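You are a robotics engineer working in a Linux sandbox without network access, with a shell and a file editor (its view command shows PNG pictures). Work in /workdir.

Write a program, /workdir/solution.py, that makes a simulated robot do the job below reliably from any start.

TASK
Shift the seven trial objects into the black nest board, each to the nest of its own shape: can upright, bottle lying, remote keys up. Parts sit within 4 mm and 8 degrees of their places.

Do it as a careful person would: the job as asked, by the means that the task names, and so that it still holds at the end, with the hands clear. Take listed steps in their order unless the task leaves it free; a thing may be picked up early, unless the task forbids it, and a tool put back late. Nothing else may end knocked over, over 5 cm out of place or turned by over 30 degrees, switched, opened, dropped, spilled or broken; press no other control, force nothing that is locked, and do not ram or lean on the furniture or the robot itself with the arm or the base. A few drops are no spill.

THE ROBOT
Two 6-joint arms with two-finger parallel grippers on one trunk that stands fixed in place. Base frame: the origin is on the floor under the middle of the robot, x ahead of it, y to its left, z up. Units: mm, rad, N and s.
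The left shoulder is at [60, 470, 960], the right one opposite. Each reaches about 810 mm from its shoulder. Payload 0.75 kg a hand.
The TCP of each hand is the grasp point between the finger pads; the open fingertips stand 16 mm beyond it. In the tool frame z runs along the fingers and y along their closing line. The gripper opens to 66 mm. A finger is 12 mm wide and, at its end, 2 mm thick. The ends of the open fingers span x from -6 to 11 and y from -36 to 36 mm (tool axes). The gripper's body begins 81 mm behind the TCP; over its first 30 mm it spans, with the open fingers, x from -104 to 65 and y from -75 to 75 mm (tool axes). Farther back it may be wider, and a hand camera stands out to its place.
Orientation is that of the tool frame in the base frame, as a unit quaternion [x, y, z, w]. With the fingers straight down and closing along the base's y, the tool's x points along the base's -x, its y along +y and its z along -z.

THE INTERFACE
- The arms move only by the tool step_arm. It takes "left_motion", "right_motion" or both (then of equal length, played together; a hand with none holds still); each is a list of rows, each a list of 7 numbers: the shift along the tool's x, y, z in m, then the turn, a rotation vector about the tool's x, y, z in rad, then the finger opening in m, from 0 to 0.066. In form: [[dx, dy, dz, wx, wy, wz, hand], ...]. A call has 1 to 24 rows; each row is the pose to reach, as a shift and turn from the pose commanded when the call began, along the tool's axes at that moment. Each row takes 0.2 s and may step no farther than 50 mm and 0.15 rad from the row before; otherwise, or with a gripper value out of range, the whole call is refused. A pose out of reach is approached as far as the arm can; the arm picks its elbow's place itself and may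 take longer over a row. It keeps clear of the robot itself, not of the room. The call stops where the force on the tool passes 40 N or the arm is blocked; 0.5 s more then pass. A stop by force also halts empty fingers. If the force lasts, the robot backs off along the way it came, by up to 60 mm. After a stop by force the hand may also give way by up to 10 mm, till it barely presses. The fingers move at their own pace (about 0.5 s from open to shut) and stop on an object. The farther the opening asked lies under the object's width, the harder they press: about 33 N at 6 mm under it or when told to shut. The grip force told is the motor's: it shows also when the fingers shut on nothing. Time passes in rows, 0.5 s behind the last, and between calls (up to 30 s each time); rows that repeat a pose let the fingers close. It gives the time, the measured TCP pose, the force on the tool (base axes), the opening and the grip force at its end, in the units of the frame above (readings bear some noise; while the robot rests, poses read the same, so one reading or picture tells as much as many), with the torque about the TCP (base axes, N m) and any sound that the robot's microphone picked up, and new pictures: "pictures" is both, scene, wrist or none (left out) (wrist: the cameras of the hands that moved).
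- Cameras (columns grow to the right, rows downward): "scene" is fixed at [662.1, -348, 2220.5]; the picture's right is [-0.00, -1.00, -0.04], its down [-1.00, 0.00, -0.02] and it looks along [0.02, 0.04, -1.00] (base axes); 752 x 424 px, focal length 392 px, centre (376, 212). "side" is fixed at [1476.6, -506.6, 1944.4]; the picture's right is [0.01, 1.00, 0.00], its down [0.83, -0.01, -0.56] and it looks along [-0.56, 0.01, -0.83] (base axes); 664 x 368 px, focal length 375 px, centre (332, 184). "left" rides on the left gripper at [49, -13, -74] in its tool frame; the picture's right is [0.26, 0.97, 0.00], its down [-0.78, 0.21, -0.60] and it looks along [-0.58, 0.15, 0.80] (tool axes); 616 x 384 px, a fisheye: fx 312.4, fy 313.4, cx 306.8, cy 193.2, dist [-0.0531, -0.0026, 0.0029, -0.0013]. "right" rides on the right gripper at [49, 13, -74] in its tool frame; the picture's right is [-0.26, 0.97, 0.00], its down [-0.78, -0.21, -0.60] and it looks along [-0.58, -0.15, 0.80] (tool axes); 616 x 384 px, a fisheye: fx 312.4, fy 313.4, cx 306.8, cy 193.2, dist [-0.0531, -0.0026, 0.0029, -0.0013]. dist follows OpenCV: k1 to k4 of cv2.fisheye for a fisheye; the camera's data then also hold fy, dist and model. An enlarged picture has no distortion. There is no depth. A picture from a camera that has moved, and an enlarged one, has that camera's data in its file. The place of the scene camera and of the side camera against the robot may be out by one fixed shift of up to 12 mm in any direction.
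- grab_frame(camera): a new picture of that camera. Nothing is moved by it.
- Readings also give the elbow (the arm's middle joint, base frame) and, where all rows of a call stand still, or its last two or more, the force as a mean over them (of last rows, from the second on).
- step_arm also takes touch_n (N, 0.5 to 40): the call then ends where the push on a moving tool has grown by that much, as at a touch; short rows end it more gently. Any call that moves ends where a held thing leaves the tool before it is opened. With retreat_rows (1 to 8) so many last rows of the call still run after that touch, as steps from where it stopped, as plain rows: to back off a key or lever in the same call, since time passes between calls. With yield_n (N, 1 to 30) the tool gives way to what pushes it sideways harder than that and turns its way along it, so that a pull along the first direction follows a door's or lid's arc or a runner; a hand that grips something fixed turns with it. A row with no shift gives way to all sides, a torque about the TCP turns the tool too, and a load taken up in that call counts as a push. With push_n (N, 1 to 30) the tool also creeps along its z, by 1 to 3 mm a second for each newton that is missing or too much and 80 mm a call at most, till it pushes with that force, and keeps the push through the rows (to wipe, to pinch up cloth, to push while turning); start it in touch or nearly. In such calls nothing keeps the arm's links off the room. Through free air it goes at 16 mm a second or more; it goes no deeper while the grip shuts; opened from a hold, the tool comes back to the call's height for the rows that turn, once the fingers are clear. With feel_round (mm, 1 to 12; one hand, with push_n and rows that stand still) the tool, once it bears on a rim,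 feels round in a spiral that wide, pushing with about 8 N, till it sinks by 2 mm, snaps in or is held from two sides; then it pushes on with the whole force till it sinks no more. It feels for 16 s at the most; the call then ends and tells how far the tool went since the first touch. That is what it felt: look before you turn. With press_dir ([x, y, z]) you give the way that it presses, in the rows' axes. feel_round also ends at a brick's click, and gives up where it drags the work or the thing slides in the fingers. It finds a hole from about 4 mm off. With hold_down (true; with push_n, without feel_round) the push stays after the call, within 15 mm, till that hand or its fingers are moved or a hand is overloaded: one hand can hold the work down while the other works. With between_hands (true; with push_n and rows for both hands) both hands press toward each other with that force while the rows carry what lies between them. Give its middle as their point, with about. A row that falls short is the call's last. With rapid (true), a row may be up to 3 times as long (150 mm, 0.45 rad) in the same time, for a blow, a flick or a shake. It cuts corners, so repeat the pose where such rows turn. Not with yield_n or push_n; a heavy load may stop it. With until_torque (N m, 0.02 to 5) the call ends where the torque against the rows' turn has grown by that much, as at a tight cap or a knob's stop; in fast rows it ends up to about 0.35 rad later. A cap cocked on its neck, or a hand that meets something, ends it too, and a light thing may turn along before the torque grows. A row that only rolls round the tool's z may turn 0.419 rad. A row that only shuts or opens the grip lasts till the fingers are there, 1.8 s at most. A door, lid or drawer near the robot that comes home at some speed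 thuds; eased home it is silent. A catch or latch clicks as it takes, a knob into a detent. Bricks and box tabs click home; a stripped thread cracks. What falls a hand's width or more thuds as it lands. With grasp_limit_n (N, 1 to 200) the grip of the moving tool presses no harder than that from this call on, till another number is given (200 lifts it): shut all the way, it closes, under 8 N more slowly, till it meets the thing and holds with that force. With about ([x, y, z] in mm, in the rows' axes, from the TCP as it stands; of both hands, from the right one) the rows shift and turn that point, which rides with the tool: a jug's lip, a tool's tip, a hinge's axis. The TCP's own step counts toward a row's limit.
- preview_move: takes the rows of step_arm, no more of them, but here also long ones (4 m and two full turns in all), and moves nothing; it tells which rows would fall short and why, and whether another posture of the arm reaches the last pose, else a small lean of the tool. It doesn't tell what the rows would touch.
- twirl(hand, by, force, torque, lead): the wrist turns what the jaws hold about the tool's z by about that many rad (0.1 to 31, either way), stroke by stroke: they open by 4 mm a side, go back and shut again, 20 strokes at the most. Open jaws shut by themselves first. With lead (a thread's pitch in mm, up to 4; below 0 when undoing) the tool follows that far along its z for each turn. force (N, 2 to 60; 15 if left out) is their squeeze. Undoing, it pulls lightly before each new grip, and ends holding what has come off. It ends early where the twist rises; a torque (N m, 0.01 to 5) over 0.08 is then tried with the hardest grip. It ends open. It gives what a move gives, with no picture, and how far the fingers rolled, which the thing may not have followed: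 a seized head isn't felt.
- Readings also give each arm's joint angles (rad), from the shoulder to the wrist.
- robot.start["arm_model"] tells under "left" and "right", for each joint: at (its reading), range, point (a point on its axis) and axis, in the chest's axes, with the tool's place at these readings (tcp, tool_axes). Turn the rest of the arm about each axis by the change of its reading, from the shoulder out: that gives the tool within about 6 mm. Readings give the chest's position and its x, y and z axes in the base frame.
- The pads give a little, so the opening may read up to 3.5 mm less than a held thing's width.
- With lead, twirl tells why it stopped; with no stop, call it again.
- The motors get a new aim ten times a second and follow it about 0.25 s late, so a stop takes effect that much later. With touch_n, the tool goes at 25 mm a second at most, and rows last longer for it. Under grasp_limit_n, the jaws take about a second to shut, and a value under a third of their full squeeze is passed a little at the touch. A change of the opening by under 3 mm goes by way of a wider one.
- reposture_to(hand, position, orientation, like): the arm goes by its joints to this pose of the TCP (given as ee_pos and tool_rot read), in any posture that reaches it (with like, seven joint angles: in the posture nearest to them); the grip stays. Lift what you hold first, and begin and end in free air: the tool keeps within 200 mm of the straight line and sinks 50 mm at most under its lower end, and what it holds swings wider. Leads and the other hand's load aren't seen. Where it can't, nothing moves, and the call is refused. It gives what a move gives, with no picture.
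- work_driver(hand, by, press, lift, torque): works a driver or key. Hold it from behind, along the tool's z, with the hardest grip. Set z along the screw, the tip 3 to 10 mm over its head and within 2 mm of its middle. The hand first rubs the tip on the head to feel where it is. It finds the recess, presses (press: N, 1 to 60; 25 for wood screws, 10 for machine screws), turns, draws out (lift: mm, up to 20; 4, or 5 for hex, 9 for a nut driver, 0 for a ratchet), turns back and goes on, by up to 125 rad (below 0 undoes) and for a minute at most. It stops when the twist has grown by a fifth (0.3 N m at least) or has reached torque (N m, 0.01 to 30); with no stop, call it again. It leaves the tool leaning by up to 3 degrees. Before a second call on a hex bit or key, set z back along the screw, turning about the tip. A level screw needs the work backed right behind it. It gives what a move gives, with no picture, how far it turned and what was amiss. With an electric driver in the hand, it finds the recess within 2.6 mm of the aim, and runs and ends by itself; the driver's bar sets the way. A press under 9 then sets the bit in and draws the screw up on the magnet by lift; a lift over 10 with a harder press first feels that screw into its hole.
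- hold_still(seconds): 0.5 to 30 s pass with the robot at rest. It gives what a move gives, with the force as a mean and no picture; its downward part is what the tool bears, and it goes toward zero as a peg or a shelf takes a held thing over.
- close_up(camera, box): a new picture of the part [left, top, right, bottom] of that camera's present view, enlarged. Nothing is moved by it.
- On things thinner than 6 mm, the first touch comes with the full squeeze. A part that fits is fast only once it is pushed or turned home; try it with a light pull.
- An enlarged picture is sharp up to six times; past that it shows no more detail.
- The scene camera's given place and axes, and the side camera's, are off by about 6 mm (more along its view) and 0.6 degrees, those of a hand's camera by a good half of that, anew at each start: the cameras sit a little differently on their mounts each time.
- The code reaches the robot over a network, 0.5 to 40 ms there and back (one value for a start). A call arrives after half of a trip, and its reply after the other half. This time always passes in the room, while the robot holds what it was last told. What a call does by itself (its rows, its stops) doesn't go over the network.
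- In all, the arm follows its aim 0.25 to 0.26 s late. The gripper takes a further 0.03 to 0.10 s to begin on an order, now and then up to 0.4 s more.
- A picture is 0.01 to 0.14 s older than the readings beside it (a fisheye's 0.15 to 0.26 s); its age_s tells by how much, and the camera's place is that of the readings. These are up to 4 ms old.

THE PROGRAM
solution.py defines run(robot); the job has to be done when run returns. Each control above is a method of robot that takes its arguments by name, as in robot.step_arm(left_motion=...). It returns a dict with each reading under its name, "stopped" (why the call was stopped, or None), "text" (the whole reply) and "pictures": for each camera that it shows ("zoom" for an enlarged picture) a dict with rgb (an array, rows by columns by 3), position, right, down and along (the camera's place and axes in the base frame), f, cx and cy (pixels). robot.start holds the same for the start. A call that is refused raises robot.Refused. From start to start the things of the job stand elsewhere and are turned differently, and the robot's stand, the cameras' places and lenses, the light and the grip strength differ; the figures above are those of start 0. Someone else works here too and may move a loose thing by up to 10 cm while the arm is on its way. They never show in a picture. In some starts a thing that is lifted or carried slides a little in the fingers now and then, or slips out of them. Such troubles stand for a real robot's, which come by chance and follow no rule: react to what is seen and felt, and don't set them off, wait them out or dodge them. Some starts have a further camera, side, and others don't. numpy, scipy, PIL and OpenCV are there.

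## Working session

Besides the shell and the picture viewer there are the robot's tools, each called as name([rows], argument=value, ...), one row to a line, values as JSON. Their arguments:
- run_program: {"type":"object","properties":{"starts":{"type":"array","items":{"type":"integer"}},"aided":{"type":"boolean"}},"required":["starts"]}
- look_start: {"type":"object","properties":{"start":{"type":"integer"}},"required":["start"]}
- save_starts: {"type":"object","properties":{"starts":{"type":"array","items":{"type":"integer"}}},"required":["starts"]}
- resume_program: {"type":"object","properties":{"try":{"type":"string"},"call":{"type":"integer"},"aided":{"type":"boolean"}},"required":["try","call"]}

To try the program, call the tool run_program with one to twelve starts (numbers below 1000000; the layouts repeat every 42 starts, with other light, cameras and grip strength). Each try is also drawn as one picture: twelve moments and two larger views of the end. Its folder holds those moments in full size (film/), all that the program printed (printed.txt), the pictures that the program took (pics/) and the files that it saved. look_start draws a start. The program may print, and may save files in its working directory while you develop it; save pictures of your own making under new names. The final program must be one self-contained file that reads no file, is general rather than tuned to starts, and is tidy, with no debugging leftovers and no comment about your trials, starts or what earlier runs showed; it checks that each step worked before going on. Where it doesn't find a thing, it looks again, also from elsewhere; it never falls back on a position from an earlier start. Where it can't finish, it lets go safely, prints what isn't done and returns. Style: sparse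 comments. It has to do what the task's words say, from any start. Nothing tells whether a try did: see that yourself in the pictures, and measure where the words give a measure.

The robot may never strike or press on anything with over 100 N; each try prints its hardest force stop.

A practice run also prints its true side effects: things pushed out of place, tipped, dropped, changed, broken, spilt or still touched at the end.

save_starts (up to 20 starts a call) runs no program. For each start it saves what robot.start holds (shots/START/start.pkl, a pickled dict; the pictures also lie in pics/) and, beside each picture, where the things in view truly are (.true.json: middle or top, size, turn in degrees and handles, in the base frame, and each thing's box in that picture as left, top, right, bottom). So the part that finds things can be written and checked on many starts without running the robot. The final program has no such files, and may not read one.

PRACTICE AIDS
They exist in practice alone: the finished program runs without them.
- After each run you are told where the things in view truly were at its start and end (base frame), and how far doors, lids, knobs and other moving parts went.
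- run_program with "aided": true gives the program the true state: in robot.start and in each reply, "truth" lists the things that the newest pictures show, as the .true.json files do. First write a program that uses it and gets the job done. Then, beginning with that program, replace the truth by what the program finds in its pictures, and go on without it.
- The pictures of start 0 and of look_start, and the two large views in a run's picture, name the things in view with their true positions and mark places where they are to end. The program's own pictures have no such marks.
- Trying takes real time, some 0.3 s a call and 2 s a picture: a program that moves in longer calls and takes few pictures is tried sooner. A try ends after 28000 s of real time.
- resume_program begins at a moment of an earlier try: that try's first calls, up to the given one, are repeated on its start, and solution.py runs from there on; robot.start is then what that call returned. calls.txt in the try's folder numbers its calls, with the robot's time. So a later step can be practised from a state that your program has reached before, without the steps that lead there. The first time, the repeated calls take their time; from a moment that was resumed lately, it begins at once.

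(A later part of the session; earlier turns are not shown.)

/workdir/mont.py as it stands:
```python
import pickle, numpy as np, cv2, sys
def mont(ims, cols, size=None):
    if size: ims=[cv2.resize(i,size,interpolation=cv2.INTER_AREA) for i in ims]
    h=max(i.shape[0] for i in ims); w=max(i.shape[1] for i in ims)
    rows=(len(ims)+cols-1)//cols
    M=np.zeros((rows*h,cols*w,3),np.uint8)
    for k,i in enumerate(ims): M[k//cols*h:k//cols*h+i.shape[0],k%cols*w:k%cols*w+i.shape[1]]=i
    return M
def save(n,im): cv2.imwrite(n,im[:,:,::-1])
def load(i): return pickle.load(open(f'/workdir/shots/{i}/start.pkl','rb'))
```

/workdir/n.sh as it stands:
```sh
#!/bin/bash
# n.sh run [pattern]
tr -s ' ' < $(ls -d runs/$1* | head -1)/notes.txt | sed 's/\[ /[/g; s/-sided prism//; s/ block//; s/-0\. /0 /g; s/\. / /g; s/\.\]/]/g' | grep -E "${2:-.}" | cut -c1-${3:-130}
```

```bash
cd /workdir && cat src/f_plan.py src/g_table.py
```

```text
from e_find import *
# ---------------------------------------------------------------- planning

TILTS = np.arange(-48, 49, 6) * DEG
SKEWS = np.array([-12, -6, 0, 6, 12]) * DEG
PLAY = 5.0
RELAY_COST = 3.0


def box(x0, x1, y0, y1, top):
    return np.array([(x, y, top) for x in (x0, x1) for y in (y0, y1)], float)


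def grid(xs, ys, z, step):
    xs, ys = (np.linspace(a, b, int((b - a) / step) + 2) for a, b in (xs, ys))
    return np.array([(x, y, z) for x in xs for y in ys])


def hand_points():
    """Points over the hand's underside, and for each the side to which it moves as the fingers open."""
    cuts = np.column_stack([np.interp(np.r_[-16:25:5, 32:70:9], -FINGER[:, 0], column) for column in FINGER.T])
    finger = np.array([(x, y, z) for z, x0, x1, _, y in cuts for x in np.linspace(x0, x1, 3 if z > -20 else 5)] +
                      [(x, y, z) for z, x0, x1, y, _ in cuts for x in (x0, x1)])
    body = np.vstack([grid((-38, 38), (-75, 75), -81, 16), grid((-104, -45), (-30, 30), -81, 16),
                      grid((40, 65), (-28, 28), -60, 16)])
    sides = np.r_[np.ones(len(finger)), -np.ones(len(finger)), np.zeros(len(body))]
    return np.vstack([finger, finger * [1, -1, 1], body]), sides


HAND_POINTS, HAND_SIDES = hand_points()
# Room kept free: round the robot's own mounting, and, in the board's frame, for what stands behind the board.
MOUNTING = [box(100, 195, -700, 700, 862)]
BEHIND_BOARD = [box(123, 500, -330, 135, 32), box(140, 500, -330, 118, 82), box(218, 500, 110, 400, 50)]
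SPARE_TABLE = grid((-85, 165), (195, 375), 0, 25)
TABLE_EDGES = np.array([(-120, -400), (500, -400), (500, 405), (-120, 405)], float)


class Relief:
    """The heights of all that stands on the table, widened by a tight, an easy and a wide margin."""

    CORNER, CELL = np.array([100.0, -700.0]), 1.5

    def __init__(self, bodies):
        heights = np.full((900, 560), TABLE, np.float32)
        for corners in sorted(bodies, key=lambda c: c[:, 2].max()):
            hull = cv2.convexHull(((corners[:, :2] - self.CORNER) / self.CELL * 16).astype(np.int32))
            cv2.fillConvexPoly(heights, hull, float(corners[:, 2].max()), shift=4)
        self.tight, self.easy = (cv2.dilate(heights, cv2.getStructuringElement(cv2.MORPH_ELLIPSE, (n, n))) for n in (3, 11))
        self.wide = cv2.dilate(heights, np.ones((25, 25)))

    def under(self, heights, points):
        cells = np.clip((points[..., :2] - self.CORNER) / self.CELL + 0.5, 0, [559, 899]).astype(int)
        return heights[cells[..., 1], cells[..., 0]] - points[..., 2]

    def sunk(self, heights, poses, openings):
        """How deep the hand would be in something at each pose."""
        points = HAND_POINTS @ poses[:, :3, :3].transpose(0, 2, 1) + poses[:, None, :3, 3]
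        points += (HAND_SIDES * np.reshape(openings, (-1, 1)) / 2)[..., None] * poses[:, None, :3, 1]
        return (self.under(heights, points) + 0.07 * norm(HAND_POINTS - TIP)).max(1) - 1


def grips_of(shape, pose, skews=(0,)):
    """Tool poses in the shape's frame that grip it as it lies, with the widths gripped and their costs.

    The tool tilts about the closing axis; a skew leans that axis too, which gains reach.
    """
    heights = place(pose, shape.corners)[:, 2]
    found = []
    for axis, middle, cost in shape.holds:
        way = pose[:3, :3] @ axis
        if abs(way[2]) > 0.45:
            continue
        width = shape.width(axis, middle)
        for y, tilt, depth, skew in itertools.product((way, -way), TILTS, shape.depths, skews):
            x = np.cross(Z, y) / norm(np.cross(Z, y))
            rot = spin(skew * x) @ np.column_stack([x, y, np.cross(x, y)]) @ rot_y(tilt)
            floor = heights.min() + 6.5 + abs(skew) * (width / 2 + PLAY)
            tip = max(floor, heights.max() - depth) + 5 * abs(np.sin(tilt))
            tool = frame(np.r_[(place(pose, middle) - rot @ PAD)[:2], tip - rot[2] @ TIP], rot)
            extra = 0.7 * (depth < shape.depths[0]) + 14 * abs(skew) + 8 * way[2] ** 2
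            found.append((inverse(pose) @ tool, width + 8 * abs(skew), cost + extra))
    return [np.array(column) for column in zip(*found)] or [np.zeros((0, 4, 4)), np.zeros(0), np.zeros(0)]


def off_the_board(tools, board):
    """How much higher a tool must stay over a nest so that its fingertips clear the board."""
    tips = tools[..., 2, 3] + tools[..., 2, :3] @ TIP - 5 * abs(tools[..., 2, 0]) - 18 * abs(tools[..., 2, 1])
    return np.maximum(0, board[2, 3] + BOARD_TOP + 1.5 - tips)


def effort(arm, relief, tools, widths):
    """The cost of each tool pose for an arm; infinite where it is out of reach or not clear."""
    q, far = arm.joints_for(frame(20 * Z) @ tools)
    lean = np.arccos(np.clip(-tools[:, 2, 2], -1, 1))
    cost = (lean / (32 * DEG)) ** 2 * np.where(tools[:, 2, 0] < 0, 1.3, 1) + (np.maximum(far - 555, 0) / 35) ** 2
    cost += 0.03 * q[:, 5] ** 2
    fine = (far < 591) & (far > 200) & (abs(q[:, 5]) < 2.8) & (q[:, 4] > 0.4) & (q[:, 4] < 2.05) & (lean < 56 * DEG)
    cost[~fine] = np.inf
    for heights, penalty in ((relief.tight, np.inf), (relief.easy, 1.0)):
        some = np.flatnonzero(np.isfinite(cost))
        for part in np.array_split(some, len(some) // 2000 + 1):
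            cost[part[relief.sunk(heights, tools[part], widths[part] + 2 * PLAY) > 0]] += penalty
    return cost


def nest_of(shape, board):
    return board @ BOARD.nests[shape.name][1] @ shape.resting(0 * Z, np.eye(3))


class Plan:
    """One carry: the arm, its grip in the thing's frame, and the pose at which the thing is put down."""

    def __init__(self, cost=np.inf, arm=None, grip=None, width=0.0, goal=None, to_nest=False):
        self.cost, self.arm, self.grip, self.width, self.goal, self.to_nest = cost, arm, grip, width, goal, to_nest


class Planner:
    """Plans the way of one shape to its nest, straight or by way of a free spot where it is gripped anew."""

    def __init__(self, shape, pose, arms, board, relief):
        self.shape, self.pose, self.arms, self.board, self.relief = shape, pose, arms, board, relief
        self.nest = nest_of(shape, board)
        level = shape.turns[:, 2, :3] @ pose[2, :3]
        self.turns = shape.turns[level > level.max() - 0.5]

    def offers(self, skews):
        grips, widths, costs = grips_of(self.shape, self.pose, skews)
        return [(arm, grips, widths, costs + effort(arm, self.relief, self.pose @ grips, widths)) for arm in self.arms]

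    def nesting(self, arm, grips, widths):
        tools = self.nest @ grips
        lift = off_the_board(tools, self.board)
        tools[:, 2, 3] += lift
        return effort(arm, self.relief, tools, widths) + np.where(lift > 6.5, np.inf, 0.1 * lift)

    def cheapest(self, arm, spots, grips, widths, costs):
        """For each spot, the cost and index of the best of a few grips of each lean."""
        lean = np.round(grips[:, 2, 0] * 10)
        order = [k for k in np.argsort(costs) if np.isfinite(costs[k])]
        few = np.array([k for level in set(lean) for k in [k for k in order if lean[k] == level][:2]], int)
        if not len(few):
            return np.full(len(spots), np.inf), np.zeros(len(spots), int)
        tools = (spots[:, None] @ grips[few]).reshape(-1, 4, 4)
        total = effort(arm, self.relief, tools, np.tile(widths[few], len(spots))).reshape(len(spots), -1) + costs[few]
        return total.min(1), few[total.argmin(1)]

    def spots(self):
        """Upright poses on free table, each with the cost of going on from there to the nest."""
        spots = np.array([self.board @ self.shape.resting(point, rot_z(a * DEG))
                          for point in SPARE_TABLE for a in range(0, 360, 24)])
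        foot = np.vstack([self.shape.corners[::3] * k for k in (1, 0.6, 0.2)])
        feet = foot @ spots[:, :3, :3].transpose(0, 2, 1) + spots[:, None, :3, 3]
        feet[..., 2] = TABLE + 1
        inside = beyond(TABLE_EDGES, place(inverse(self.board), feet)[..., :2]).max(1) < -10
        spots = spots[inside & (self.relief.under(self.relief.easy, feet).max(1) < 0)]
        grips, widths, costs = grips_of(self.shape, self.nest)
        onward = [self.cheapest(arm, spots, grips, widths, costs + self.nesting(arm, grips, widths))[0] for arm in self.arms]
        return spots, np.min(onward, 0)

    def best(self, offers, detour=RELAY_COST, within=np.inf):
        """The best plan from grips on offer; plans by way of a spot are sought only if they may cost less than within."""
        plan, legs = Plan(), []
        for arm, grips, widths, costs in offers:
            pairs = [(k, turn) for k in np.flatnonzero(np.isfinite(costs)) for turn in self.turns]
            if pairs:
                index, turns = (np.array(column) for column in zip(*pairs))
                upright = turns @ grips[index]
                costs = np.where(upright[:, 2, 2] < -0.55, costs[index], np.inf)
                legs.append((arm, grips[index], turns, upright, widths[index], costs))
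        for arm, grips, turns, upright, widths, costs in legs:
            total = costs + self.nesting(arm, upright, widths)
            k = total.argmin()
            if total[k] < plan.cost:
                plan = Plan(total[k], arm, grips[k], widths[k], self.nest @ turns[k], True)
        if legs and min(plan.cost, within) > detour + min(leg[-1].min() for leg in legs):
            spots, onward = self.spots()
            spots, onward = spots[np.isfinite(onward)], onward[np.isfinite(onward)]
            for arm, grips, turns, upright, widths, costs in legs if len(spots) else ():
                total, which = self.cheapest(arm, spots, upright, widths, costs)
                total += onward + detour
                n, k = total.argmin(), which[total.argmin()]
                if total[n] < plan.cost:
                    plan = Plan(total[n], arm, grips[k], widths[k], spots[n] @ turns[k])
        return plan
from f_plan import *
# ---------------------------------------------------------------- what is where

REACHED = np.array([(x, y, TABLE) for x in (190, 720) for y in (-500, 330)])
FIXED_DOUBT = spread(8, 8, 10, 0.012, 0.012, 0.012)


class Setback(Exception):
    """Something is not as expected; the table has to be looked over again."""


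class Thing:
    """A trial object: its pose if known, where it was last, and how often it has given trouble."""

    def __init__(self, shape):
        self.shape, self.name = shape, shape.name
        self.pose = self.doubt = self.last = None
        self.seated, self.tries = False, 0

    def lose(self):
        self.last = self.last if self.pose is None else self.pose[:3, 3]
        self.pose, self.seated = None, False


class Table:
    """Keeps track of the board and the things by the fixed cameras and those on the hands."""

    def __init__(self, robot):
        self.robot = robot
        self.arms = [Arm(robot, 'left'), Arm(robot, 'right')]
        self.things = [Thing(shape) for shape in SHAPES]
        self.board, self.cameras, self.finds = None, {}, 0
        self.arm, self.load, self.held = self.arms[1], None, None

    def standing(self, but=None):
        return [t for t in self.things if t.pose is not None and t is not self.load and t is not but]

    def relief(self, but=None):
        fixed = [place(self.board, body) for body in BEHIND_BOARD + [BOARD.corners]]
        return Relief(MOUNTING + fixed + [place(t.pose, t.shape.corners) for t in self.standing(but)])

    def scenery(self, but=None):
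        return [Item(BOARD, self.board)] + [Item(t.shape, t.pose, t.doubt) for t in self.standing(but)]

    def sits(self, shape, pose):
        """Whether a pose is that of the shape in its nest."""
        nest = nest_of(shape, self.board)
        turn = min(norm(twist_to(nest @ turn, pose)[3:]) for turn in shape.turns)
        turn = angle(pose[:3, 2], Z) if shape.name == 'can' else turn
        note('sits', shape.name, pose[:3, 3] - nest[:3, 3], turn / DEG)
        return norm(nest[:3, 3] - pose[:3, 3]) < 3.2 and turn < 6 * DEG

    def use(self, arm):
        """Parks the other arm, or both."""
        for other in sorted(self.arms, key=lambda other: other is not self.arm):
            if other is not arm:
                other.park()
        self.arm = arm or self.arm

    def search(self, view, things, askew=False):
        """Looks for things in a view, first where they were; returns those that it does not show."""
        missing = []
        for thing in things:
            others, bar = self.scenery(thing), 0
            if thing.pose is not None:
                old = Item(thing.shape, thing.pose, thing.doubt + flat_doubt(1.5, 1.5))
                fit(view, [old], reaches_for(view, thing.pose[:3, 3], 4, 3, 2, 1), others=others)
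                if merit(view, old) > thing.shape.fair:
                    continue
                bar = max(old.match + 0.15, thing.shape.fair + 0.12 * (old.seen < 25 or thing.seated))
            new = find_shape(view, thing.shape, self.board, others, askew) if bar < 1 else None
            if new and merit(view, new) > bar:
                flat = new.doubt[2, 2] < 1
                thing.pose, thing.doubt, thing.seated = new.pose, flat_doubt(2, 3) if flat else loose_doubt(3, 5), False
                self.finds += 1
                note('found', thing.name, merit(view, new), place(inverse(self.board), new.pose[:3, 3]), new.pose[2, :3], flat)
            else:
                missing.append(thing)
        return missing

    # -- fixed cameras

    def fixed_view(self, camera, area):
        picture = self.robot.start['pictures'][camera]
        whole = View(picture, self.cameras.get(camera, camera_pose(picture)))
        flat = np.clip(whole.project(np.r_[area, area + 60 * Z]), 0, whole.size)
        low, high = flat.min(0), flat.max(0)
        if (high - low).min() < 20:
            low, high = (0, 0), whole.size
        zoom = self.robot.close_up(camera=camera, box=[int(v) for v in (*low, *high)])
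        return View(zoom['pictures']['zoom'], whole.pose)

    def scan(self, things, areas, askew=False):
        """Looks for things with the fixed cameras; returns those that they do not show."""
        for camera in [name for name in ('scene', 'side') if name in self.robot.start['pictures']]:
            if things and camera not in self.cameras:
                view = self.fixed_view(camera, REACHED)
                board, _ = find_board(view, FIXED_DOUBT)
                if board is not None:
                    self.board = board if self.board is None else self.board
                    self.cameras[camera] = self.board @ inverse(board) @ view.pose
                    note('board', camera, board[:3, 3], heading(board[:3, 0]) / DEG)
            for area in areas:
                if things and camera in self.cameras:
                    things = self.search(self.fixed_view(camera, place(self.board, at_height(area, 0))), things, askew)
        return things

    def glance(self):
        """Notes things that have been moved, as far as the arms leave them in sight."""
        things = [thing for thing in self.standing() if not thing.seated]
        if things and 'scene' in self.cameras:
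            self.search(self.fixed_view('scene', place(self.board, at_height(AREAS[0], 0))), things)

    # -- hand cameras

    def locate(self, view, roughly=False):
        """Fits the board and the things to a hand's picture and corrects the arm and the things by it.

        Returns the picture placed in the base frame, and whether enough in it was recognised.
        """
        arm, things = self.arm, self.standing()
        doubt, items = arm.camera_doubt(), self.scenery()
        held = [(self.load.shape.solid, inverse(arm.mount) @ self.held.pose)] if self.load else []
        view = arm.placed(view, held)
        if roughly:
            marks = [(place(self.board, point), colour) for point, colour in NEST_MARKS]
            aim_roughly(view, marks + [(t.pose[:3, 3], t.shape.colour) for t in things if t.name != 'remote'])
            doubt = doubt + spread(2, 2, 2, 0.01, 0.01, 0.01)
            fit(view, [Item(item.shape, item.pose) for item in items], (36, 28, 20, 14), doubt)
        fit(view, items, (14, 10, 6), doubt)
        good = [item for item in items if item.seen > 15 and item.match > item.shape.fair - 0.05]
        if sum(item.seen * item.match for item in good) < (150 if roughly else 30):
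            note('not located', arm.name, [(item.seen, round(item.match, 2)) for item in items])
            return arm.placed(view, held), False
        left = fit(view, good, (5, 4, 3), doubt, [item for item in items if item not in good])
        note('located', arm.name, roughly, twist_to(arm.tool, view.pose @ inverse(arm.mount)) * [1, 1, 1, 1 / DEG, 1 / DEG, 1 / DEG], *['%s %d/%.2f' % (getattr(m.shape, 'name', 'board')[:3], m.seen, m.match) for m in items if m.seen > 15])
        arm.learn(view.pose, left)
        for thing, item in zip(things, items[1:]):
            if item in good:
                thing.pose, thing.doubt = item.pose, (item.error + item.doubt) / 2 + flat_doubt(0.3, 0.3) / 4
        return view, True

    def overview(self, point, arm=None):
        """A hand's picture of a point of the table from high up, or None; on first use this calibrates the arm."""
        self.use(arm or min(self.arms, key=lambda arm: norm(point - arm.shoulder)))
        arm = self.arm
        way = (point - arm.shoulder) * [1, 1, 0]
        pose = frame(np.r_[(point - 45 * way / norm(way))[:2], TABLE + 190], rot_z(heading(way)) @ rot_y(np.pi - 8 * DEG))
        arm.clear()
        arm.opening = OPEN
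        arm.sweep(arm.joints_for(pose)[0])
        view = arm.snap()
        arm.calibrated = arm.calibrated or arm.find_mount(view)
        if self.board is None:
            self.board, _ = find_board(arm.placed(view), arm.camera_doubt())
        for roughly in (False, True)[not arm.located:] if self.board is not None else ():
            placed, known = self.locate(view, roughly)
            if known:
                return placed
        return None

    def survey(self):
        """Finds the board and all things, with the fixed cameras and then, if need be, from the hands."""
        self.use(None)
        missing = [thing for thing in self.scan(self.things, AREAS[:1]) if not thing.seated]
        for thing in missing:
            thing.lose()
        points = [np.array([x, y, TABLE]) for x, y in ((380, -200), (400, 120), (440, -60), (500, 170), (330, -330))]
        for point in [thing.last for thing in missing if thing.last is not None][:2] + points:
            view = self.overview(point) if missing else None
            missing = self.search(view, missing, True) if view else missing
        if missing:
            self.use(None)
            missing = self.scan(missing, AREAS, True)
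        note('missing', [thing.name for thing in missing])

    def prepare(self, arm):
        """Makes an arm ready for close work."""
        self.use(arm)
        for x, y in ((0, 170), (-20, 100), (20, 230), (-40, 30)):
            if not (arm.calibrated and arm.located):
                view = self.overview(place(self.board, [x, y + 30 * arm.side, 0]), arm)
                if view:
                    self.search(view, self.standing())
        if not (arm.calibrated and arm.located):
            raise Setback('the hand camera does not recognise the table')
        if not arm.synced:
            arm.clear()
            arm.posture(arm.q)

    def sight(self, thing):
        """Takes a hand's picture and tells whether it shows a thing; the others in it are checked as well."""
        view, _ = self.locate(self.arm.snap())
        shown = not self.search(view, [thing], True)
        self.search(view, [other for other in self.standing(thing) if not other.seated])
        if shown:
            thing.seated = self.sits(thing.shape, thing.pose)
        elif len(visible(view, Item(thing.shape, thing.pose), self.scenery(thing))) > 25:
            thing.lose()
            raise Setback('the %s is not where it was' % thing.name)
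        return shown

    def review(self):
        """Looks over the filled board from a hand; tells whether all things are in their nests."""
        for y in (-70, 70):
            view = self.overview(place(self.board, [0, y, 0]), self.arms[1])
            if view:
                self.search(view, self.standing(), True)
        for thing in self.standing():
            thing.seated = self.sits(thing.shape, thing.pose)
        return all(thing.seated for thing in self.things)

    def forget(self):
        """Starts afresh with all that has been measured."""
        self.board, self.cameras = None, {}
        for thing in self.things:
            thing.lose()
        for arm in self.arms:
            arm.error, arm.doubt, arm.calibrated = np.zeros(15), ARM_DOUBT, False
```

```bash
cd /workdir && cat src/h_job.py devlog.py; ls runs/014_start2 | head; ls runs/014_start2/film
```

```text
from g_table import *
# ---------------------------------------------------------------- the job

RIM = BOARD_TOP - NEST_FLOOR
EMPTY_HAND = 12.0
MOST_STEPS, MOST_TRIES = 70, 8


class Job(Table):
    """Carries the things to their nests, one at a time."""

    def __init__(self, robot):
        super().__init__(robot)
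        self.plan = self.origin = None
        self.misses = 0

    def sunk(self, relief, poses):
        """How deep the hand or its load would be in something, with a wide margin."""
        depth = relief.sunk(relief.wide, poses, max(self.arm.opening, self.arm.width)).max()
        if self.load:
            corners = place(self.held.pose, self.load.shape.corners)
            points = np.vstack([corners * k + corners.mean(0) * (1 - k) for k in (1, 0.5)])
            depth = max(depth, max(relief.under(relief.wide, place(pose, points)).max() for pose in poses))
        return depth

    def travel(self, pose):
        """Goes up, across as low as is safe, and down to a pose."""
        arm, relief = self.arm, self.relief()
        start = arm.tool
        level = min(start[2, 3], pose[2, 3])
        for _ in range(4):
            ends = [shifted(end, max(0, level - end[2, 3]) * Z) for end in (start, pose)]
            joints = np.linspace(*(arm.joints_for(end)[0] for end in ends), 30)
            lack = self.sunk(relief, np.array([arm.tool_at(q) for q in joints])) + 14
            if lack < 1:
                break
            level += lack
        if ends[0][2, 3] > start[2, 3] + 3:
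            arm.move(ends[0])
        arm.sweep(joints[-1])
        arm.move(pose)

    # -- picking

    def pick(self, thing, plan):
        """Takes a thing up, unless a close look shows that the plan no longer fits."""
        arm, planned, finds = plan.arm, thing.pose, self.finds
        self.prepare(arm)
        relief, grasp = self.relief(thing), (thing.pose @ plan.grip)[None]
        play = next((play for play in (11, 8) if relief.sunk(relief.easy, grasp, plan.width + 2 * play)[0] <= 0), PLAY)
        arm.opening = min(OPEN, plan.width + 2 * play)
        for clear in (40, 6):
            if self.finds > finds:
                return
            grasp = thing.pose @ plan.grip
            above = place(thing.pose, thing.shape.corners)[:, 2].max() + clear - place(grasp, TIP)[2]
            if clear > 10:
                self.travel(shifted(grasp, max(above, self.sunk(self.relief(), grasp[None]) + 14) * Z))
            else:
                arm.move(shifted(grasp, above * Z), 12)
            shown = self.sight(thing)
            change = twist_to(planned, thing.pose)
            if thing.seated or norm(change[:3]) > 6 or norm(change[3:]) > 8 * DEG:
                return
        thing.tries += 1
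        if self.finds > finds or not shown:
            return
        grasp = thing.pose @ plan.grip
        arm.move(shifted(grasp, 0.5 * above * Z), 8)
        arm.move(grasp, 8)
        note('grasp', twist_to(grasp, arm.tool) * [1, 1, 1, 1 / DEG, 1 / DEG, 1 / DEG])
        if arm.tool[2, 3] > grasp[2, 3] + 7:
            raise Setback('the fingers do not get round the %s' % thing.name)
        arm.set_opening(0)
        note('width', arm.width, plan.width)
        if not -5 < arm.width - plan.width < 3:
            self.release(plan.width + 2 * play)
            raise Setback('the %s is not gripped well' % thing.name)
        held = inverse(arm.tool) @ thing.pose
        held[1, 3] = inverse(plan.grip)[1, 3]
        self.load, self.held, self.plan = thing, Item(thing.shape, held), plan
        self.origin, self.misses = thing.pose, 0
        self.measure_load(70 if norm(thing.pose[:3, 3] - nest_of(thing.shape, self.board)[:3, 3]) < 60 else 25)

    def measure_load(self, lift):
        """Rises, so that nothing like the load lies close behind it in the picture, and measures how it is held."""
        self.arm.rise(lift)
        self.check_grip()
        shape = self.load.shape
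        item = fit_held(self.arm.snap(), Item(shape, self.held.pose, HELD_DOUBT), shape.fair + 0.22, -self.arm.tool[2, :3])
        note('HELD', self.load.name, item.seen, item.match, twist_to(self.held.pose, item.pose) * [1, 1, 1, 1 / DEG, 1 / DEG, 1 / DEG], self.arm.width)
        if item.match > 0.35:
            self.held = item

    def check_grip(self):
        if self.arm.width < EMPTY_HAND:
            raise Setback('the %s has slipped out' % self.load.name)

    def watch_load(self):
        """Takes a picture for the arm's and the load's pose; returns it, and whether it shows the load well."""
        self.check_grip()
        view, before, tool = self.arm.snap(), self.held, self.arm.tool
        doubt = HELD_DOUBT if before.error is None else before.error + loose_doubt(0.15, 0.2)
        board = [Item(BOARD, inverse(tool) @ self.board)]
        item = fit_held(view, Item(before.shape, before.pose, doubt), before.match, -tool[2, :3], board)
        note('held', self.load.name, item.seen, item.match, twist_to(before.pose, item.pose) * [1, 1, 1, 1 / DEG, 1 / DEG, 1 / DEG], self.arm.width)
        sure = item.match > (0.5 * before.match if item.doubt is doubt else before.match - 0.12)
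        if sure or self.misses > 1:
            item.match, self.held = before.match, item
        return self.locate(view)[0], sure or self.misses > 1

    # -- putting down

    def put(self, plan):
        """Lowers the load onto its goal, aiming by the hand's camera, and lets go if it gets there."""
        arm, thing, finds = self.arm, self.load, self.finds
        rim = RIM * plan.to_nest

        def aim(height):
            tool = plan.goal @ inverse(self.held.pose)
            return shifted(tool, max(height, off_the_board(tool, self.board) * plan.to_nest) * Z)

        top = max(rim + 22, self.sunk(self.relief(), aim(0)[None]) + 6)
        self.travel(aim(top))
        for step, height in enumerate([rim + 22] * int(top > rim + 45) + [rim + 7, rim + 3]):
            view, sure = self.watch_load()
            if step == 0:
                self.search(view, [other for other in self.standing() if not other.seated])
            if self.finds > finds or (plan.to_nest and not sure):
                return False
            arm.move(aim(height), 6)
            note('aim', height, twist_to(aim(height), arm.tool) * [1, 1, 1, 1 / DEG, 1 / DEG, 1 / DEG])
        for height in (5, 0.5)[not plan.to_nest:]:
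            arm.move(aim(height), 4)
            note('down', height, twist_to(aim(height), arm.tool) * [1, 1, 1, 1 / DEG, 1 / DEG, 1 / DEG])
            if arm.tool[2, 3] > aim(height)[2, 3] + 3.5:
                break
        if plan.to_nest:
            self.watch_load()
            pose, gap = arm.tool @ self.held.pose, (aim(0) @ self.held.pose - plan.goal)[2, 3]
            drop = min(pose[2, 3] - plan.goal[2, 3], gap + 2, 5.5)
            note('bottom', twist_to(plan.goal, pose) * [1, 1, 1, 1 / DEG, 1 / DEG, 1 / DEG], gap)
            if not self.sits(thing.shape, shifted(pose, -drop * Z)):
                return False
        relief = self.relief()
        play = next((play for play in (8, 6) if relief.sunk(relief.tight, arm.tool[None], arm.width + 2 * play + 4)[0] <= 2), PLAY)
        thing.pose, thing.doubt = plan.goal, flat_doubt(1, 1.5) + loose_doubt(0.7, 1) * plan.to_nest
        self.release(arm.width + 1.5 + 2 * play)
        if not self.sight(thing):
            thing.seated = plan.to_nest
        return True

    def release(self, opening):
        self.load = None
        self.arm.set_opening(opening)
        self.arm.rise(50)

    def replan(self):
        """A plan for the load as it is really held: the one in hand if that still suits, or else back where it was."""
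        arm, plan, grip = self.arm, self.plan, inverse(self.held.pose)[None]
        planner = Planner(self.load.shape, arm.tool @ self.held.pose, self.arms, self.board, self.relief())
        width = np.array([arm.width + 1])
        if self.misses == 0 and not plan.to_nest and np.isfinite(effort(arm, planner.relief, plan.goal @ grip, width)[0]):
            return plan
        plan = planner.best([(arm, grip, width, np.zeros(1))], RELAY_COST + 2 if self.misses < 4 else -20)
        return plan if np.isfinite(plan.cost) and self.misses < 6 else Plan(goal=self.origin)

    # -- order of work

    def choose(self):
        """The thing to move next and its plan: the easiest, but the tall can as early as may be."""
        best, lowest = (None, None), np.inf
        for skews in ((0,), SKEWS):
            for thing in self.standing():
                if not thing.seated and thing.tries < MOST_TRIES:
                    extra = 0.3 * thing.tries - 5 * (thing.name == 'can')
                    planner = Planner(thing.shape, thing.pose, self.arms, self.board, self.relief(thing))
                    offers = planner.offers(skews)
                    for *_, costs in offers:
                        costs += max(0, thing.tries - 1) * np.random.default_rng(thing.tries).random(len(costs))
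                    plan = planner.best(offers, within=lowest - extra)
                    if plan.cost + extra < lowest:
                        best, lowest = (thing, plan), plan.cost + extra
            if lowest < 6.5:
                break
        return best

    def step(self):
        """Makes one attempt at one carry; False if there is none left to make."""
        if not self.load:
            thing, plan = self.choose()
            if thing is None:
                return False
            note('PLAN', thing.name, plan.arm.name, plan.cost, plan.to_nest, np.arcsin((thing.pose @ plan.grip)[2, :2]) / DEG)
            self.pick(thing, plan)
        if self.load:
            if self.put(self.replan()):
                self.glance()
            else:
                note('MISS')
                self.misses += 1
                self.measure_load(50)
        return True

    def recover(self, afresh):
        """Gets the hand clear after a setback and finds out how things stand."""
        arm = self.arm
        if self.load and arm.width > EMPTY_HAND:
            self.misses += 1
            self.measure_load(40)
            return
        if self.load:
            self.load.pose = arm.tool
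            self.load.lose()
            self.load = None
        elif arm.opening < arm.width - 3 and arm.width > EMPTY_HAND:
            self.release(arm.width + 2 * PLAY)
        if afresh:
            self.forget()
        self.survey()

    def finish(self):
        """Leaves the hands empty and clear."""
        for action in (lambda: self.load and self.put(Plan(goal=self.origin)), lambda: self.load and self.release(OPEN),
                       lambda: self.use(None)):
            try:
                action()
            except Exception as trouble:
                print('While clearing up:', trouble)

    def run(self):
        upset, setbacks, reviews = True, 0, 0
        for _ in range(MOST_STEPS):
            try:
                if upset:
                    self.recover(setbacks % 4 == 3)
                    upset = False
                if self.board is not None and self.step():
                    setbacks = 0
                    continue
                reviews += 1
                if (self.board is not None and self.review()) or reviews > 3:
                    break
                upset, setbacks = True, reviews + 1
            except Exception as trouble:
                note('TROUBLE', trouble if isinstance(trouble, (Setback, Stopped)) else traceback.format_exc())
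                upset, setbacks = True, setbacks + 1
        self.finish()
        left = [thing.name for thing in self.things if not thing.seated]
        print('Not in their nests: ' + ', '.join(left) if left else 'All seven objects are in their nests.')


def run(robot):
    Job(robot).run()
import pickle, time, traceback
_LOG=[]; _NOTES=[]; _run=run
def note(*a):
    _NOTES.append('%3d '%(len(_LOG)-1)+' '.join(np.array2string(x,precision=1,suppress_small=True,max_line_width=200) if isinstance(x,np.ndarray) else '%.2f'%x if isinstance(x,float) else str(x) for x in a))
def _pack(r):
    r=dict(r); r['pictures']={k:dict(p,rgb=cv2.imencode('.png',p['rgb'])[1]) for k,p in (r.get('pictures') or {}).items()}
    return r
class _Rec:
    def __init__(s,r): s._r=r; s.Refused=r.Refused; s.start=r.start; _LOG.append(('start',{},_pack(r.start)))
    def __getattr__(s,n):
        def f(**k):
            try: r=getattr(s._r,n)(**k)
            except s.Refused as e: _LOG.append((n,k,str(e))); raise
            _LOG.append((n,k,_pack(r))); return r
        return f
def run(robot):
    try: _run(_Rec(robot))
    except Exception: _NOTES.append(traceback.format_exc()); print('CRASH',_NOTES[-1][-400:])
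    finally:
        _NOTES.append('cpu %.0f'%time.process_time())
        pickle.dump(_LOG,open('log.pkl','wb')); pickle.dump(_STATES,open('states.pkl','wb')); open('notes.txt','w').write('\n'.join(_NOTES)+'\n')
_STATES={}
def _watch(name):
    old=getattr(Job,name)
    def new(job,*a,**k):
        try: return old(job,*a,**k)
        finally:
            arm=job.arm; _STATES[len(_LOG)-1]=dict(arm=arm.name,tool=arm.tool,mount=arm.mount,width=arm.width,board=job.board,poses={t.name:t.pose for t in job.things},load=job.load and job.load.name,grip=job.load and inverse(job.held.pose),error=arm.error)
    setattr(Job,name,new)
for _n in ('locate','measure_load'): _watch(_n)
calls.txt
film
film.png
log.pkl
notes.txt
pics
printed.txt
solution.py
states.pkl
00_0s.png
01_30s.png
02_48s.png
03_77s.png
04_103s.png
05_125s.png
06_164s.png
07_197s.png
08_250s.png
09_310s.png
10_363s.png
11_448s.png
```

View /workdir/runs/014_start2/film.png

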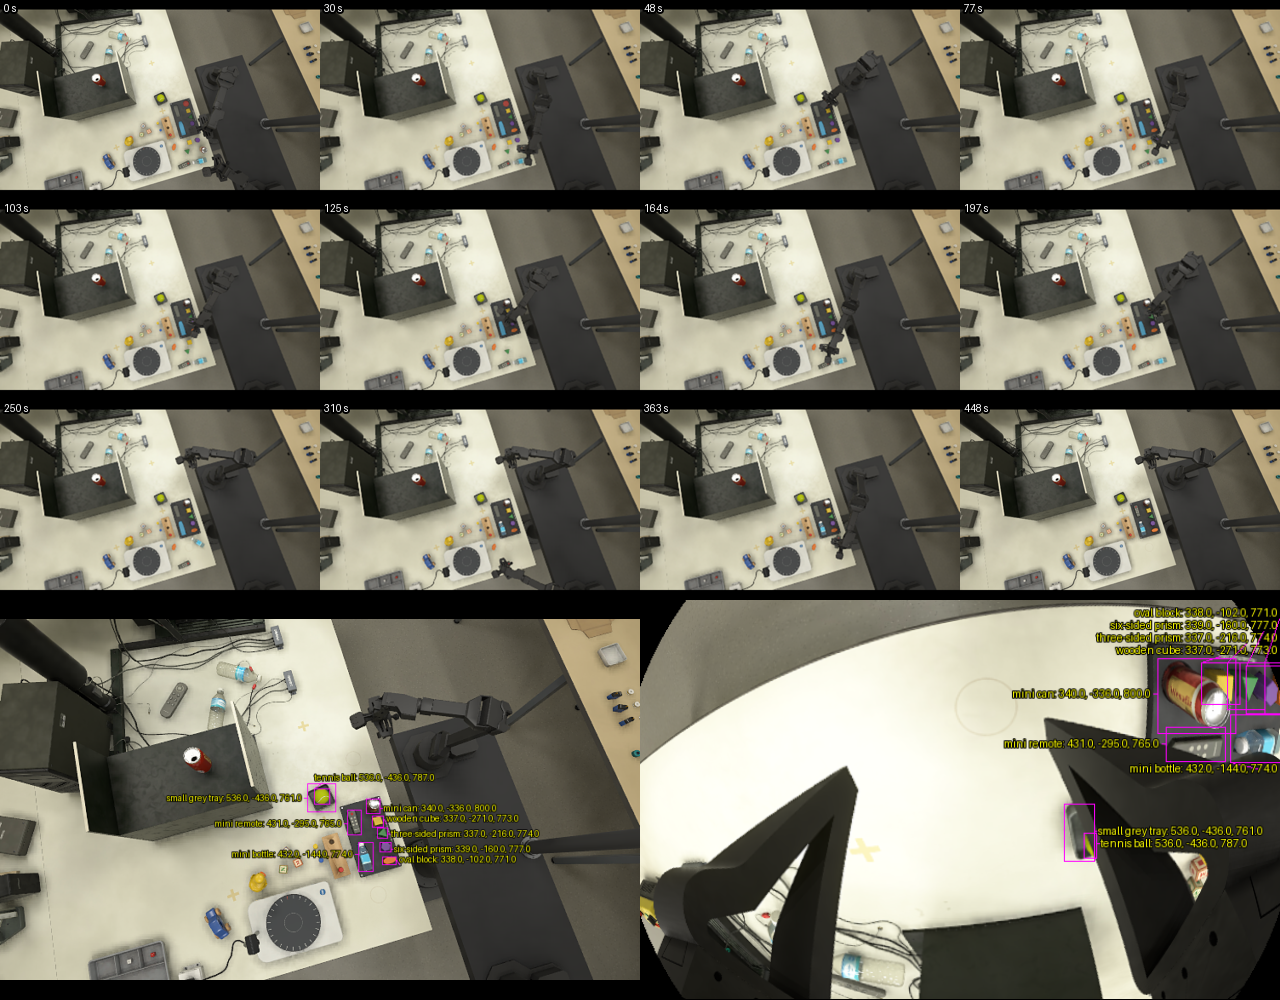

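```bash
cd /workdir && cat dev.py show.py; ./n.sh 014_start2 'PLAN|HELD|MISS|TROUBLE|found|not loc|bottom|sits'
```

```text
import sys, glob, pickle, time, numpy as np, cv2
sys.path.insert(0,'/workdir/src'); np.set_printoptions(precision=2,suppress=True,linewidth=170)
from mont import *
from e_find import *
def overlay(view,samples,k=1,gamma=0.75):
    im=(255*np.clip(view.rgb,0,1)**gamma).astype(np.uint8)
    if k!=1: im=cv2.resize(im,None,fx=k,fy=k,interpolation=cv2.INTER_CUBIC)
    if len(samples):
        off,ok=view.edges(samples,4)
        for p,o,f in zip(view.project(samples[:,:3]),off,ok):
            c=(0,255,0) if f and abs(o)<2 else (255,0,255)
            cv2.circle(im,tuple(((p+.5)*k*16-8).astype(int)),16,c,-1,cv2.LINE_AA,4)
    return im
NM={'mini can':'can','mini bottle':'bottle','mini remote':'remote','wooden cube':'cube'}
SH={s.name:s for s in SHAPES}
def true_pose(t):
    n=NM.get(t['name'],t['name']); a=t['yaw']*DEG; c=np.array(t['centre'],float); c[2]=SH[n].resting(TABLE*Z,np.eye(3))[2,3]
    if n=='bottle': a+=np.pi
    if n in('oval block','six-sided prism','three-sided prism'): a+=np.pi/2
    if n=='three-sided prism': c-=rot_z(a)@[5.9,0,0]
    return n,frame(c,rot_z(a))
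def truths(T): return dict(true_pose(t) for t in T if NM.get(t['name'],t['name']) in SH)
def off(shape,a,b):
    return min((twist_to(a@t,b) for t in shape.turns),key=lambda w:norm(w[3:]))*[1,1,1,1/DEG,1/DEG,1/DEG]
class Run:
    def __init__(s,d):
        d=glob.glob('/workdir/runs/'+d+'*')[0]; s.d=d; s.L=pickle.load(open(d+'/log.pkl','rb')); s.S=pickle.load(open(d+'/states.pkl','rb'))
    def pic(s,i,cam='zoom'):
        p=s.L[i][2]['pictures'][cam]; return dict(p,rgb=cv2.imdecode(p['rgb'],1))
    def view(s,i,tool_frame=False):
        st=s.S[i]; fingers=[(Solid(finger_corners(st['width'],side)),inverse(st['mount'])) for side in (1,-1)]
        if tool_frame: return View(s.pic(i),st['mount'],fingers)
        if st['load']: fingers.append((SH[st['load']].solid,inverse(st['grip']@st['mount'])))
        return View(s.pic(i),st['tool']@st['mount'],fingers)
    def items(s,i):
        st=s.S[i]; return [Item(BOARD,st['board'])]+[Item(SH[n],p) for n,p in st['poses'].items() if p is not None and n!=st['load']]
    def show(s,i,dots=True):
        if i not in s.S: 
            p=s.pic(i); im=p['rgb'].copy()
        else:
            v=s.view(i); its=s.items(i); st=s.S[i]; S=[visible(v,m,its) for m in its]
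            if st['load']:
                v.screens=v.screens[:2]; S.append(visible(v,Item(SH[st['load']],st['tool']@inverse(st['grip'])),[]))
            im=overlay(v,np.vstack(S) if dots else [])
        cv2.putText(im,str(i),(5,25),0,0.8,(255,255,0),2); return im
from dev import *
r=Run(sys.argv[1]); ids=[int(a) for a in sys.argv[2:] if a.lstrip('-').isdigit()]
save('v/a.png',mont([r.show(abs(i),i>0) for i in ids],3 if len(ids)!=4 else 2))
 4 found can 0.53 [-58.3 283.1 44 ] [0 0 1] True
 4 found bottle 0.83 [-7.3 362.9 17.6] [0 0 1] True
 4 found remote 1.00 [118.9 359 9.4] [0 0 1] True
 4 found cube 0.88 [26.5 200.1 17 ] [0 0 1] True
 4 found three 0.91 [65.2 263 18 ] [0 0 1] True
 4 found six 0.92 [-41.5 200.1 21 ] [0 0 1] True
 4 found oval 1.00 [159.2 202.4 14.9] [0 0 1] True
 4 PLAN can right 0.39 True [-12 0]
 9 sits can [-13.1 399 -6 ] 0.06
 11 sits can [-13.1 399.1 -6 ] 0.12
 16 HELD can 234 0.69 [0.2 -0.1 -1.2 0.4 0.4 0.4] 48.80
 26 bottom [1.6 -0.1 1 0 -0.2 0.2] 0.00
 26 sits can [1.6 -0.1 0 ] 0.17
 29 sits can [-1 -0.1 0.3] 3.92
 30 PLAN six right 0.00 True [0 0]
 33 sits six [3.2 139.7 -6.1] 17.87
 35 sits six [3.4 139.8 -6.2] 18.12
 40 HELD six 67 0.91 [-0.7 -0.3 0.8 0.1 -0.3 0 ] 33.50
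 50 bottom [1.5 -0.1 0.5 0.1 -0.1 0.1] 0.00
 50 sits six [1.5 -0.1 0 ] 0.16
 53 sits six [0.7 -0.4 -0.2] 0.20
 54 PLAN cube right 0.27 True [-6 0.1]
 57 sits cube [71.2 251.9 -6.1] 1.74
 59 sits cube [71.1 252 -6.3] 1.80
 64 HELD cube 65 0.95 [0.3 -0.3 0.5 0.4 0 0.8] 32.90
 75 bottom [-0.4 -1.1 2.9 0 0 -0.2] 2.70
 75 sits cube [-0.4 -1.1 0 ] 0.22
 78 sits cube [-0.4 0.9 0.1] 0.33
 79 PLAN three right 1.59 True [-18 0]
 83 sits three [116 259 -6.2] 30.59
 85 sits three [116 258.8 -6.4] 30.60
 90 HELD three 63 0.97 [-1.4 -0.2 0.1 0.1 -1.4 -0.3] 34.00
100 bottom [-1.1 0.4 0.3 0.1 0.2 0.2] 0.00
100 sits three [-1.1 0.4 0 ] 0.31
103 sits three [-1.1 -0.4 -0.4] 0.40
104 PLAN bottle left 3.09 False [0 0]
112 sits bottle [-56.1 288 -5.7] 87.71
114 sits bottle [-56.3 288 -5.6] 87.70
119 HELD bottle 131 0.96 [0.1 -0.1 0.4 0.6 0.3 0 ] 34.90
130 sits bottle [-88.4 142.3 -6 ] 42.09
131 PLAN bottle right 0.07 True [0 -0]
137 sits bottle [-88.5 141.7 -5.9] 42.18
139 sits bottle [-88.5 141.6 -5.9] 42.12
144 HELD bottle 198 0.71 [0.5 0.1 0.1 -0.1 0.2 0.3] 34.80
154 bottom [-0.4 0.7 0.8 0 -0.1 0.3] 0.00
154 sits bottle [-0.4 0.7 0 ] 0.35
157 sits bottle [-0.3 0.8 0.4] 0.37
158 PLAN remote left 3.63 False [0 0.2]
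164 sits remote [70.5 433.7 -5.8] 82.48
166 sits remote [70.9 434 -5.7] 82.43
171 HELD remote 176 1.00 [-0.2 0.3 0.6 -0.5 -0.2 -0.3] 31.20
181 sits remote [-88.3 293.7 -6 ] 77.64
182 PLAN remote right 0.56 True [0 0]
188 sits remote [-88.3 293.8 -6 ] 77.53
190 sits remote [-88.3 293.9 -6 ] 77.51
195 HELD remote 173 1.00 [-1.1 -0.2 -0.1 0.6 -0.3 -0.3] 31.60
206 sits remote [-87.9 293 -6 ] 30.07
207 PLAN remote right 0.96 True [-6 -0]
210 sits remote [-87.8 293 -6 ] 30.16
212 sits remote [-87.9 293 -6.1] 30.15
217 HELD remote 173 1.00 [-1 -0.1 0.1 -0.3 -0.3 0 ] 31.50
227 bottom [-0.9 -0.7 4.2 -0.2 0.2 -0.1] 5.23
227 sits remote [-0.9 -0.7 0 ] 0.25
230 sits remote [-0.4 -0.2 0 ] 0.60
231 PLAN oval right 3.84 True [-24 -0.1]
235 sits oval [203.8 83.7 -6.3] 56.47
237 sits oval [204 84.1 -6.1] 56.59
242 HELD oval 62 0.98 [-1.7 -0.4 -0.3 0.1 -1.8 -0.5] 26.40
252 bottom [0.9 -0.4 -0.1 1.5 0.5 0.7] 0.48
252 sits oval [0.9 -0.4 0 ] 1.70
255 sits oval [-0.4 -0.4 -0.1] 0.25
260 sits can [2.1 0 0.4] 0.18
260 sits bottle [-0.2 0.9 0.5] 0.54
260 sits remote [-0.1 -0.9 0.1] 0.89
260 sits cube [-0.7 0.6 -0.3] 0.35
260 sits three [-1.3 -0.5 -0.5] 0.97
260 sits six [0.7 -0.3 -0.4] 0.41
260 sits oval [-0.2 -0.4 -0.2] 0.27
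```

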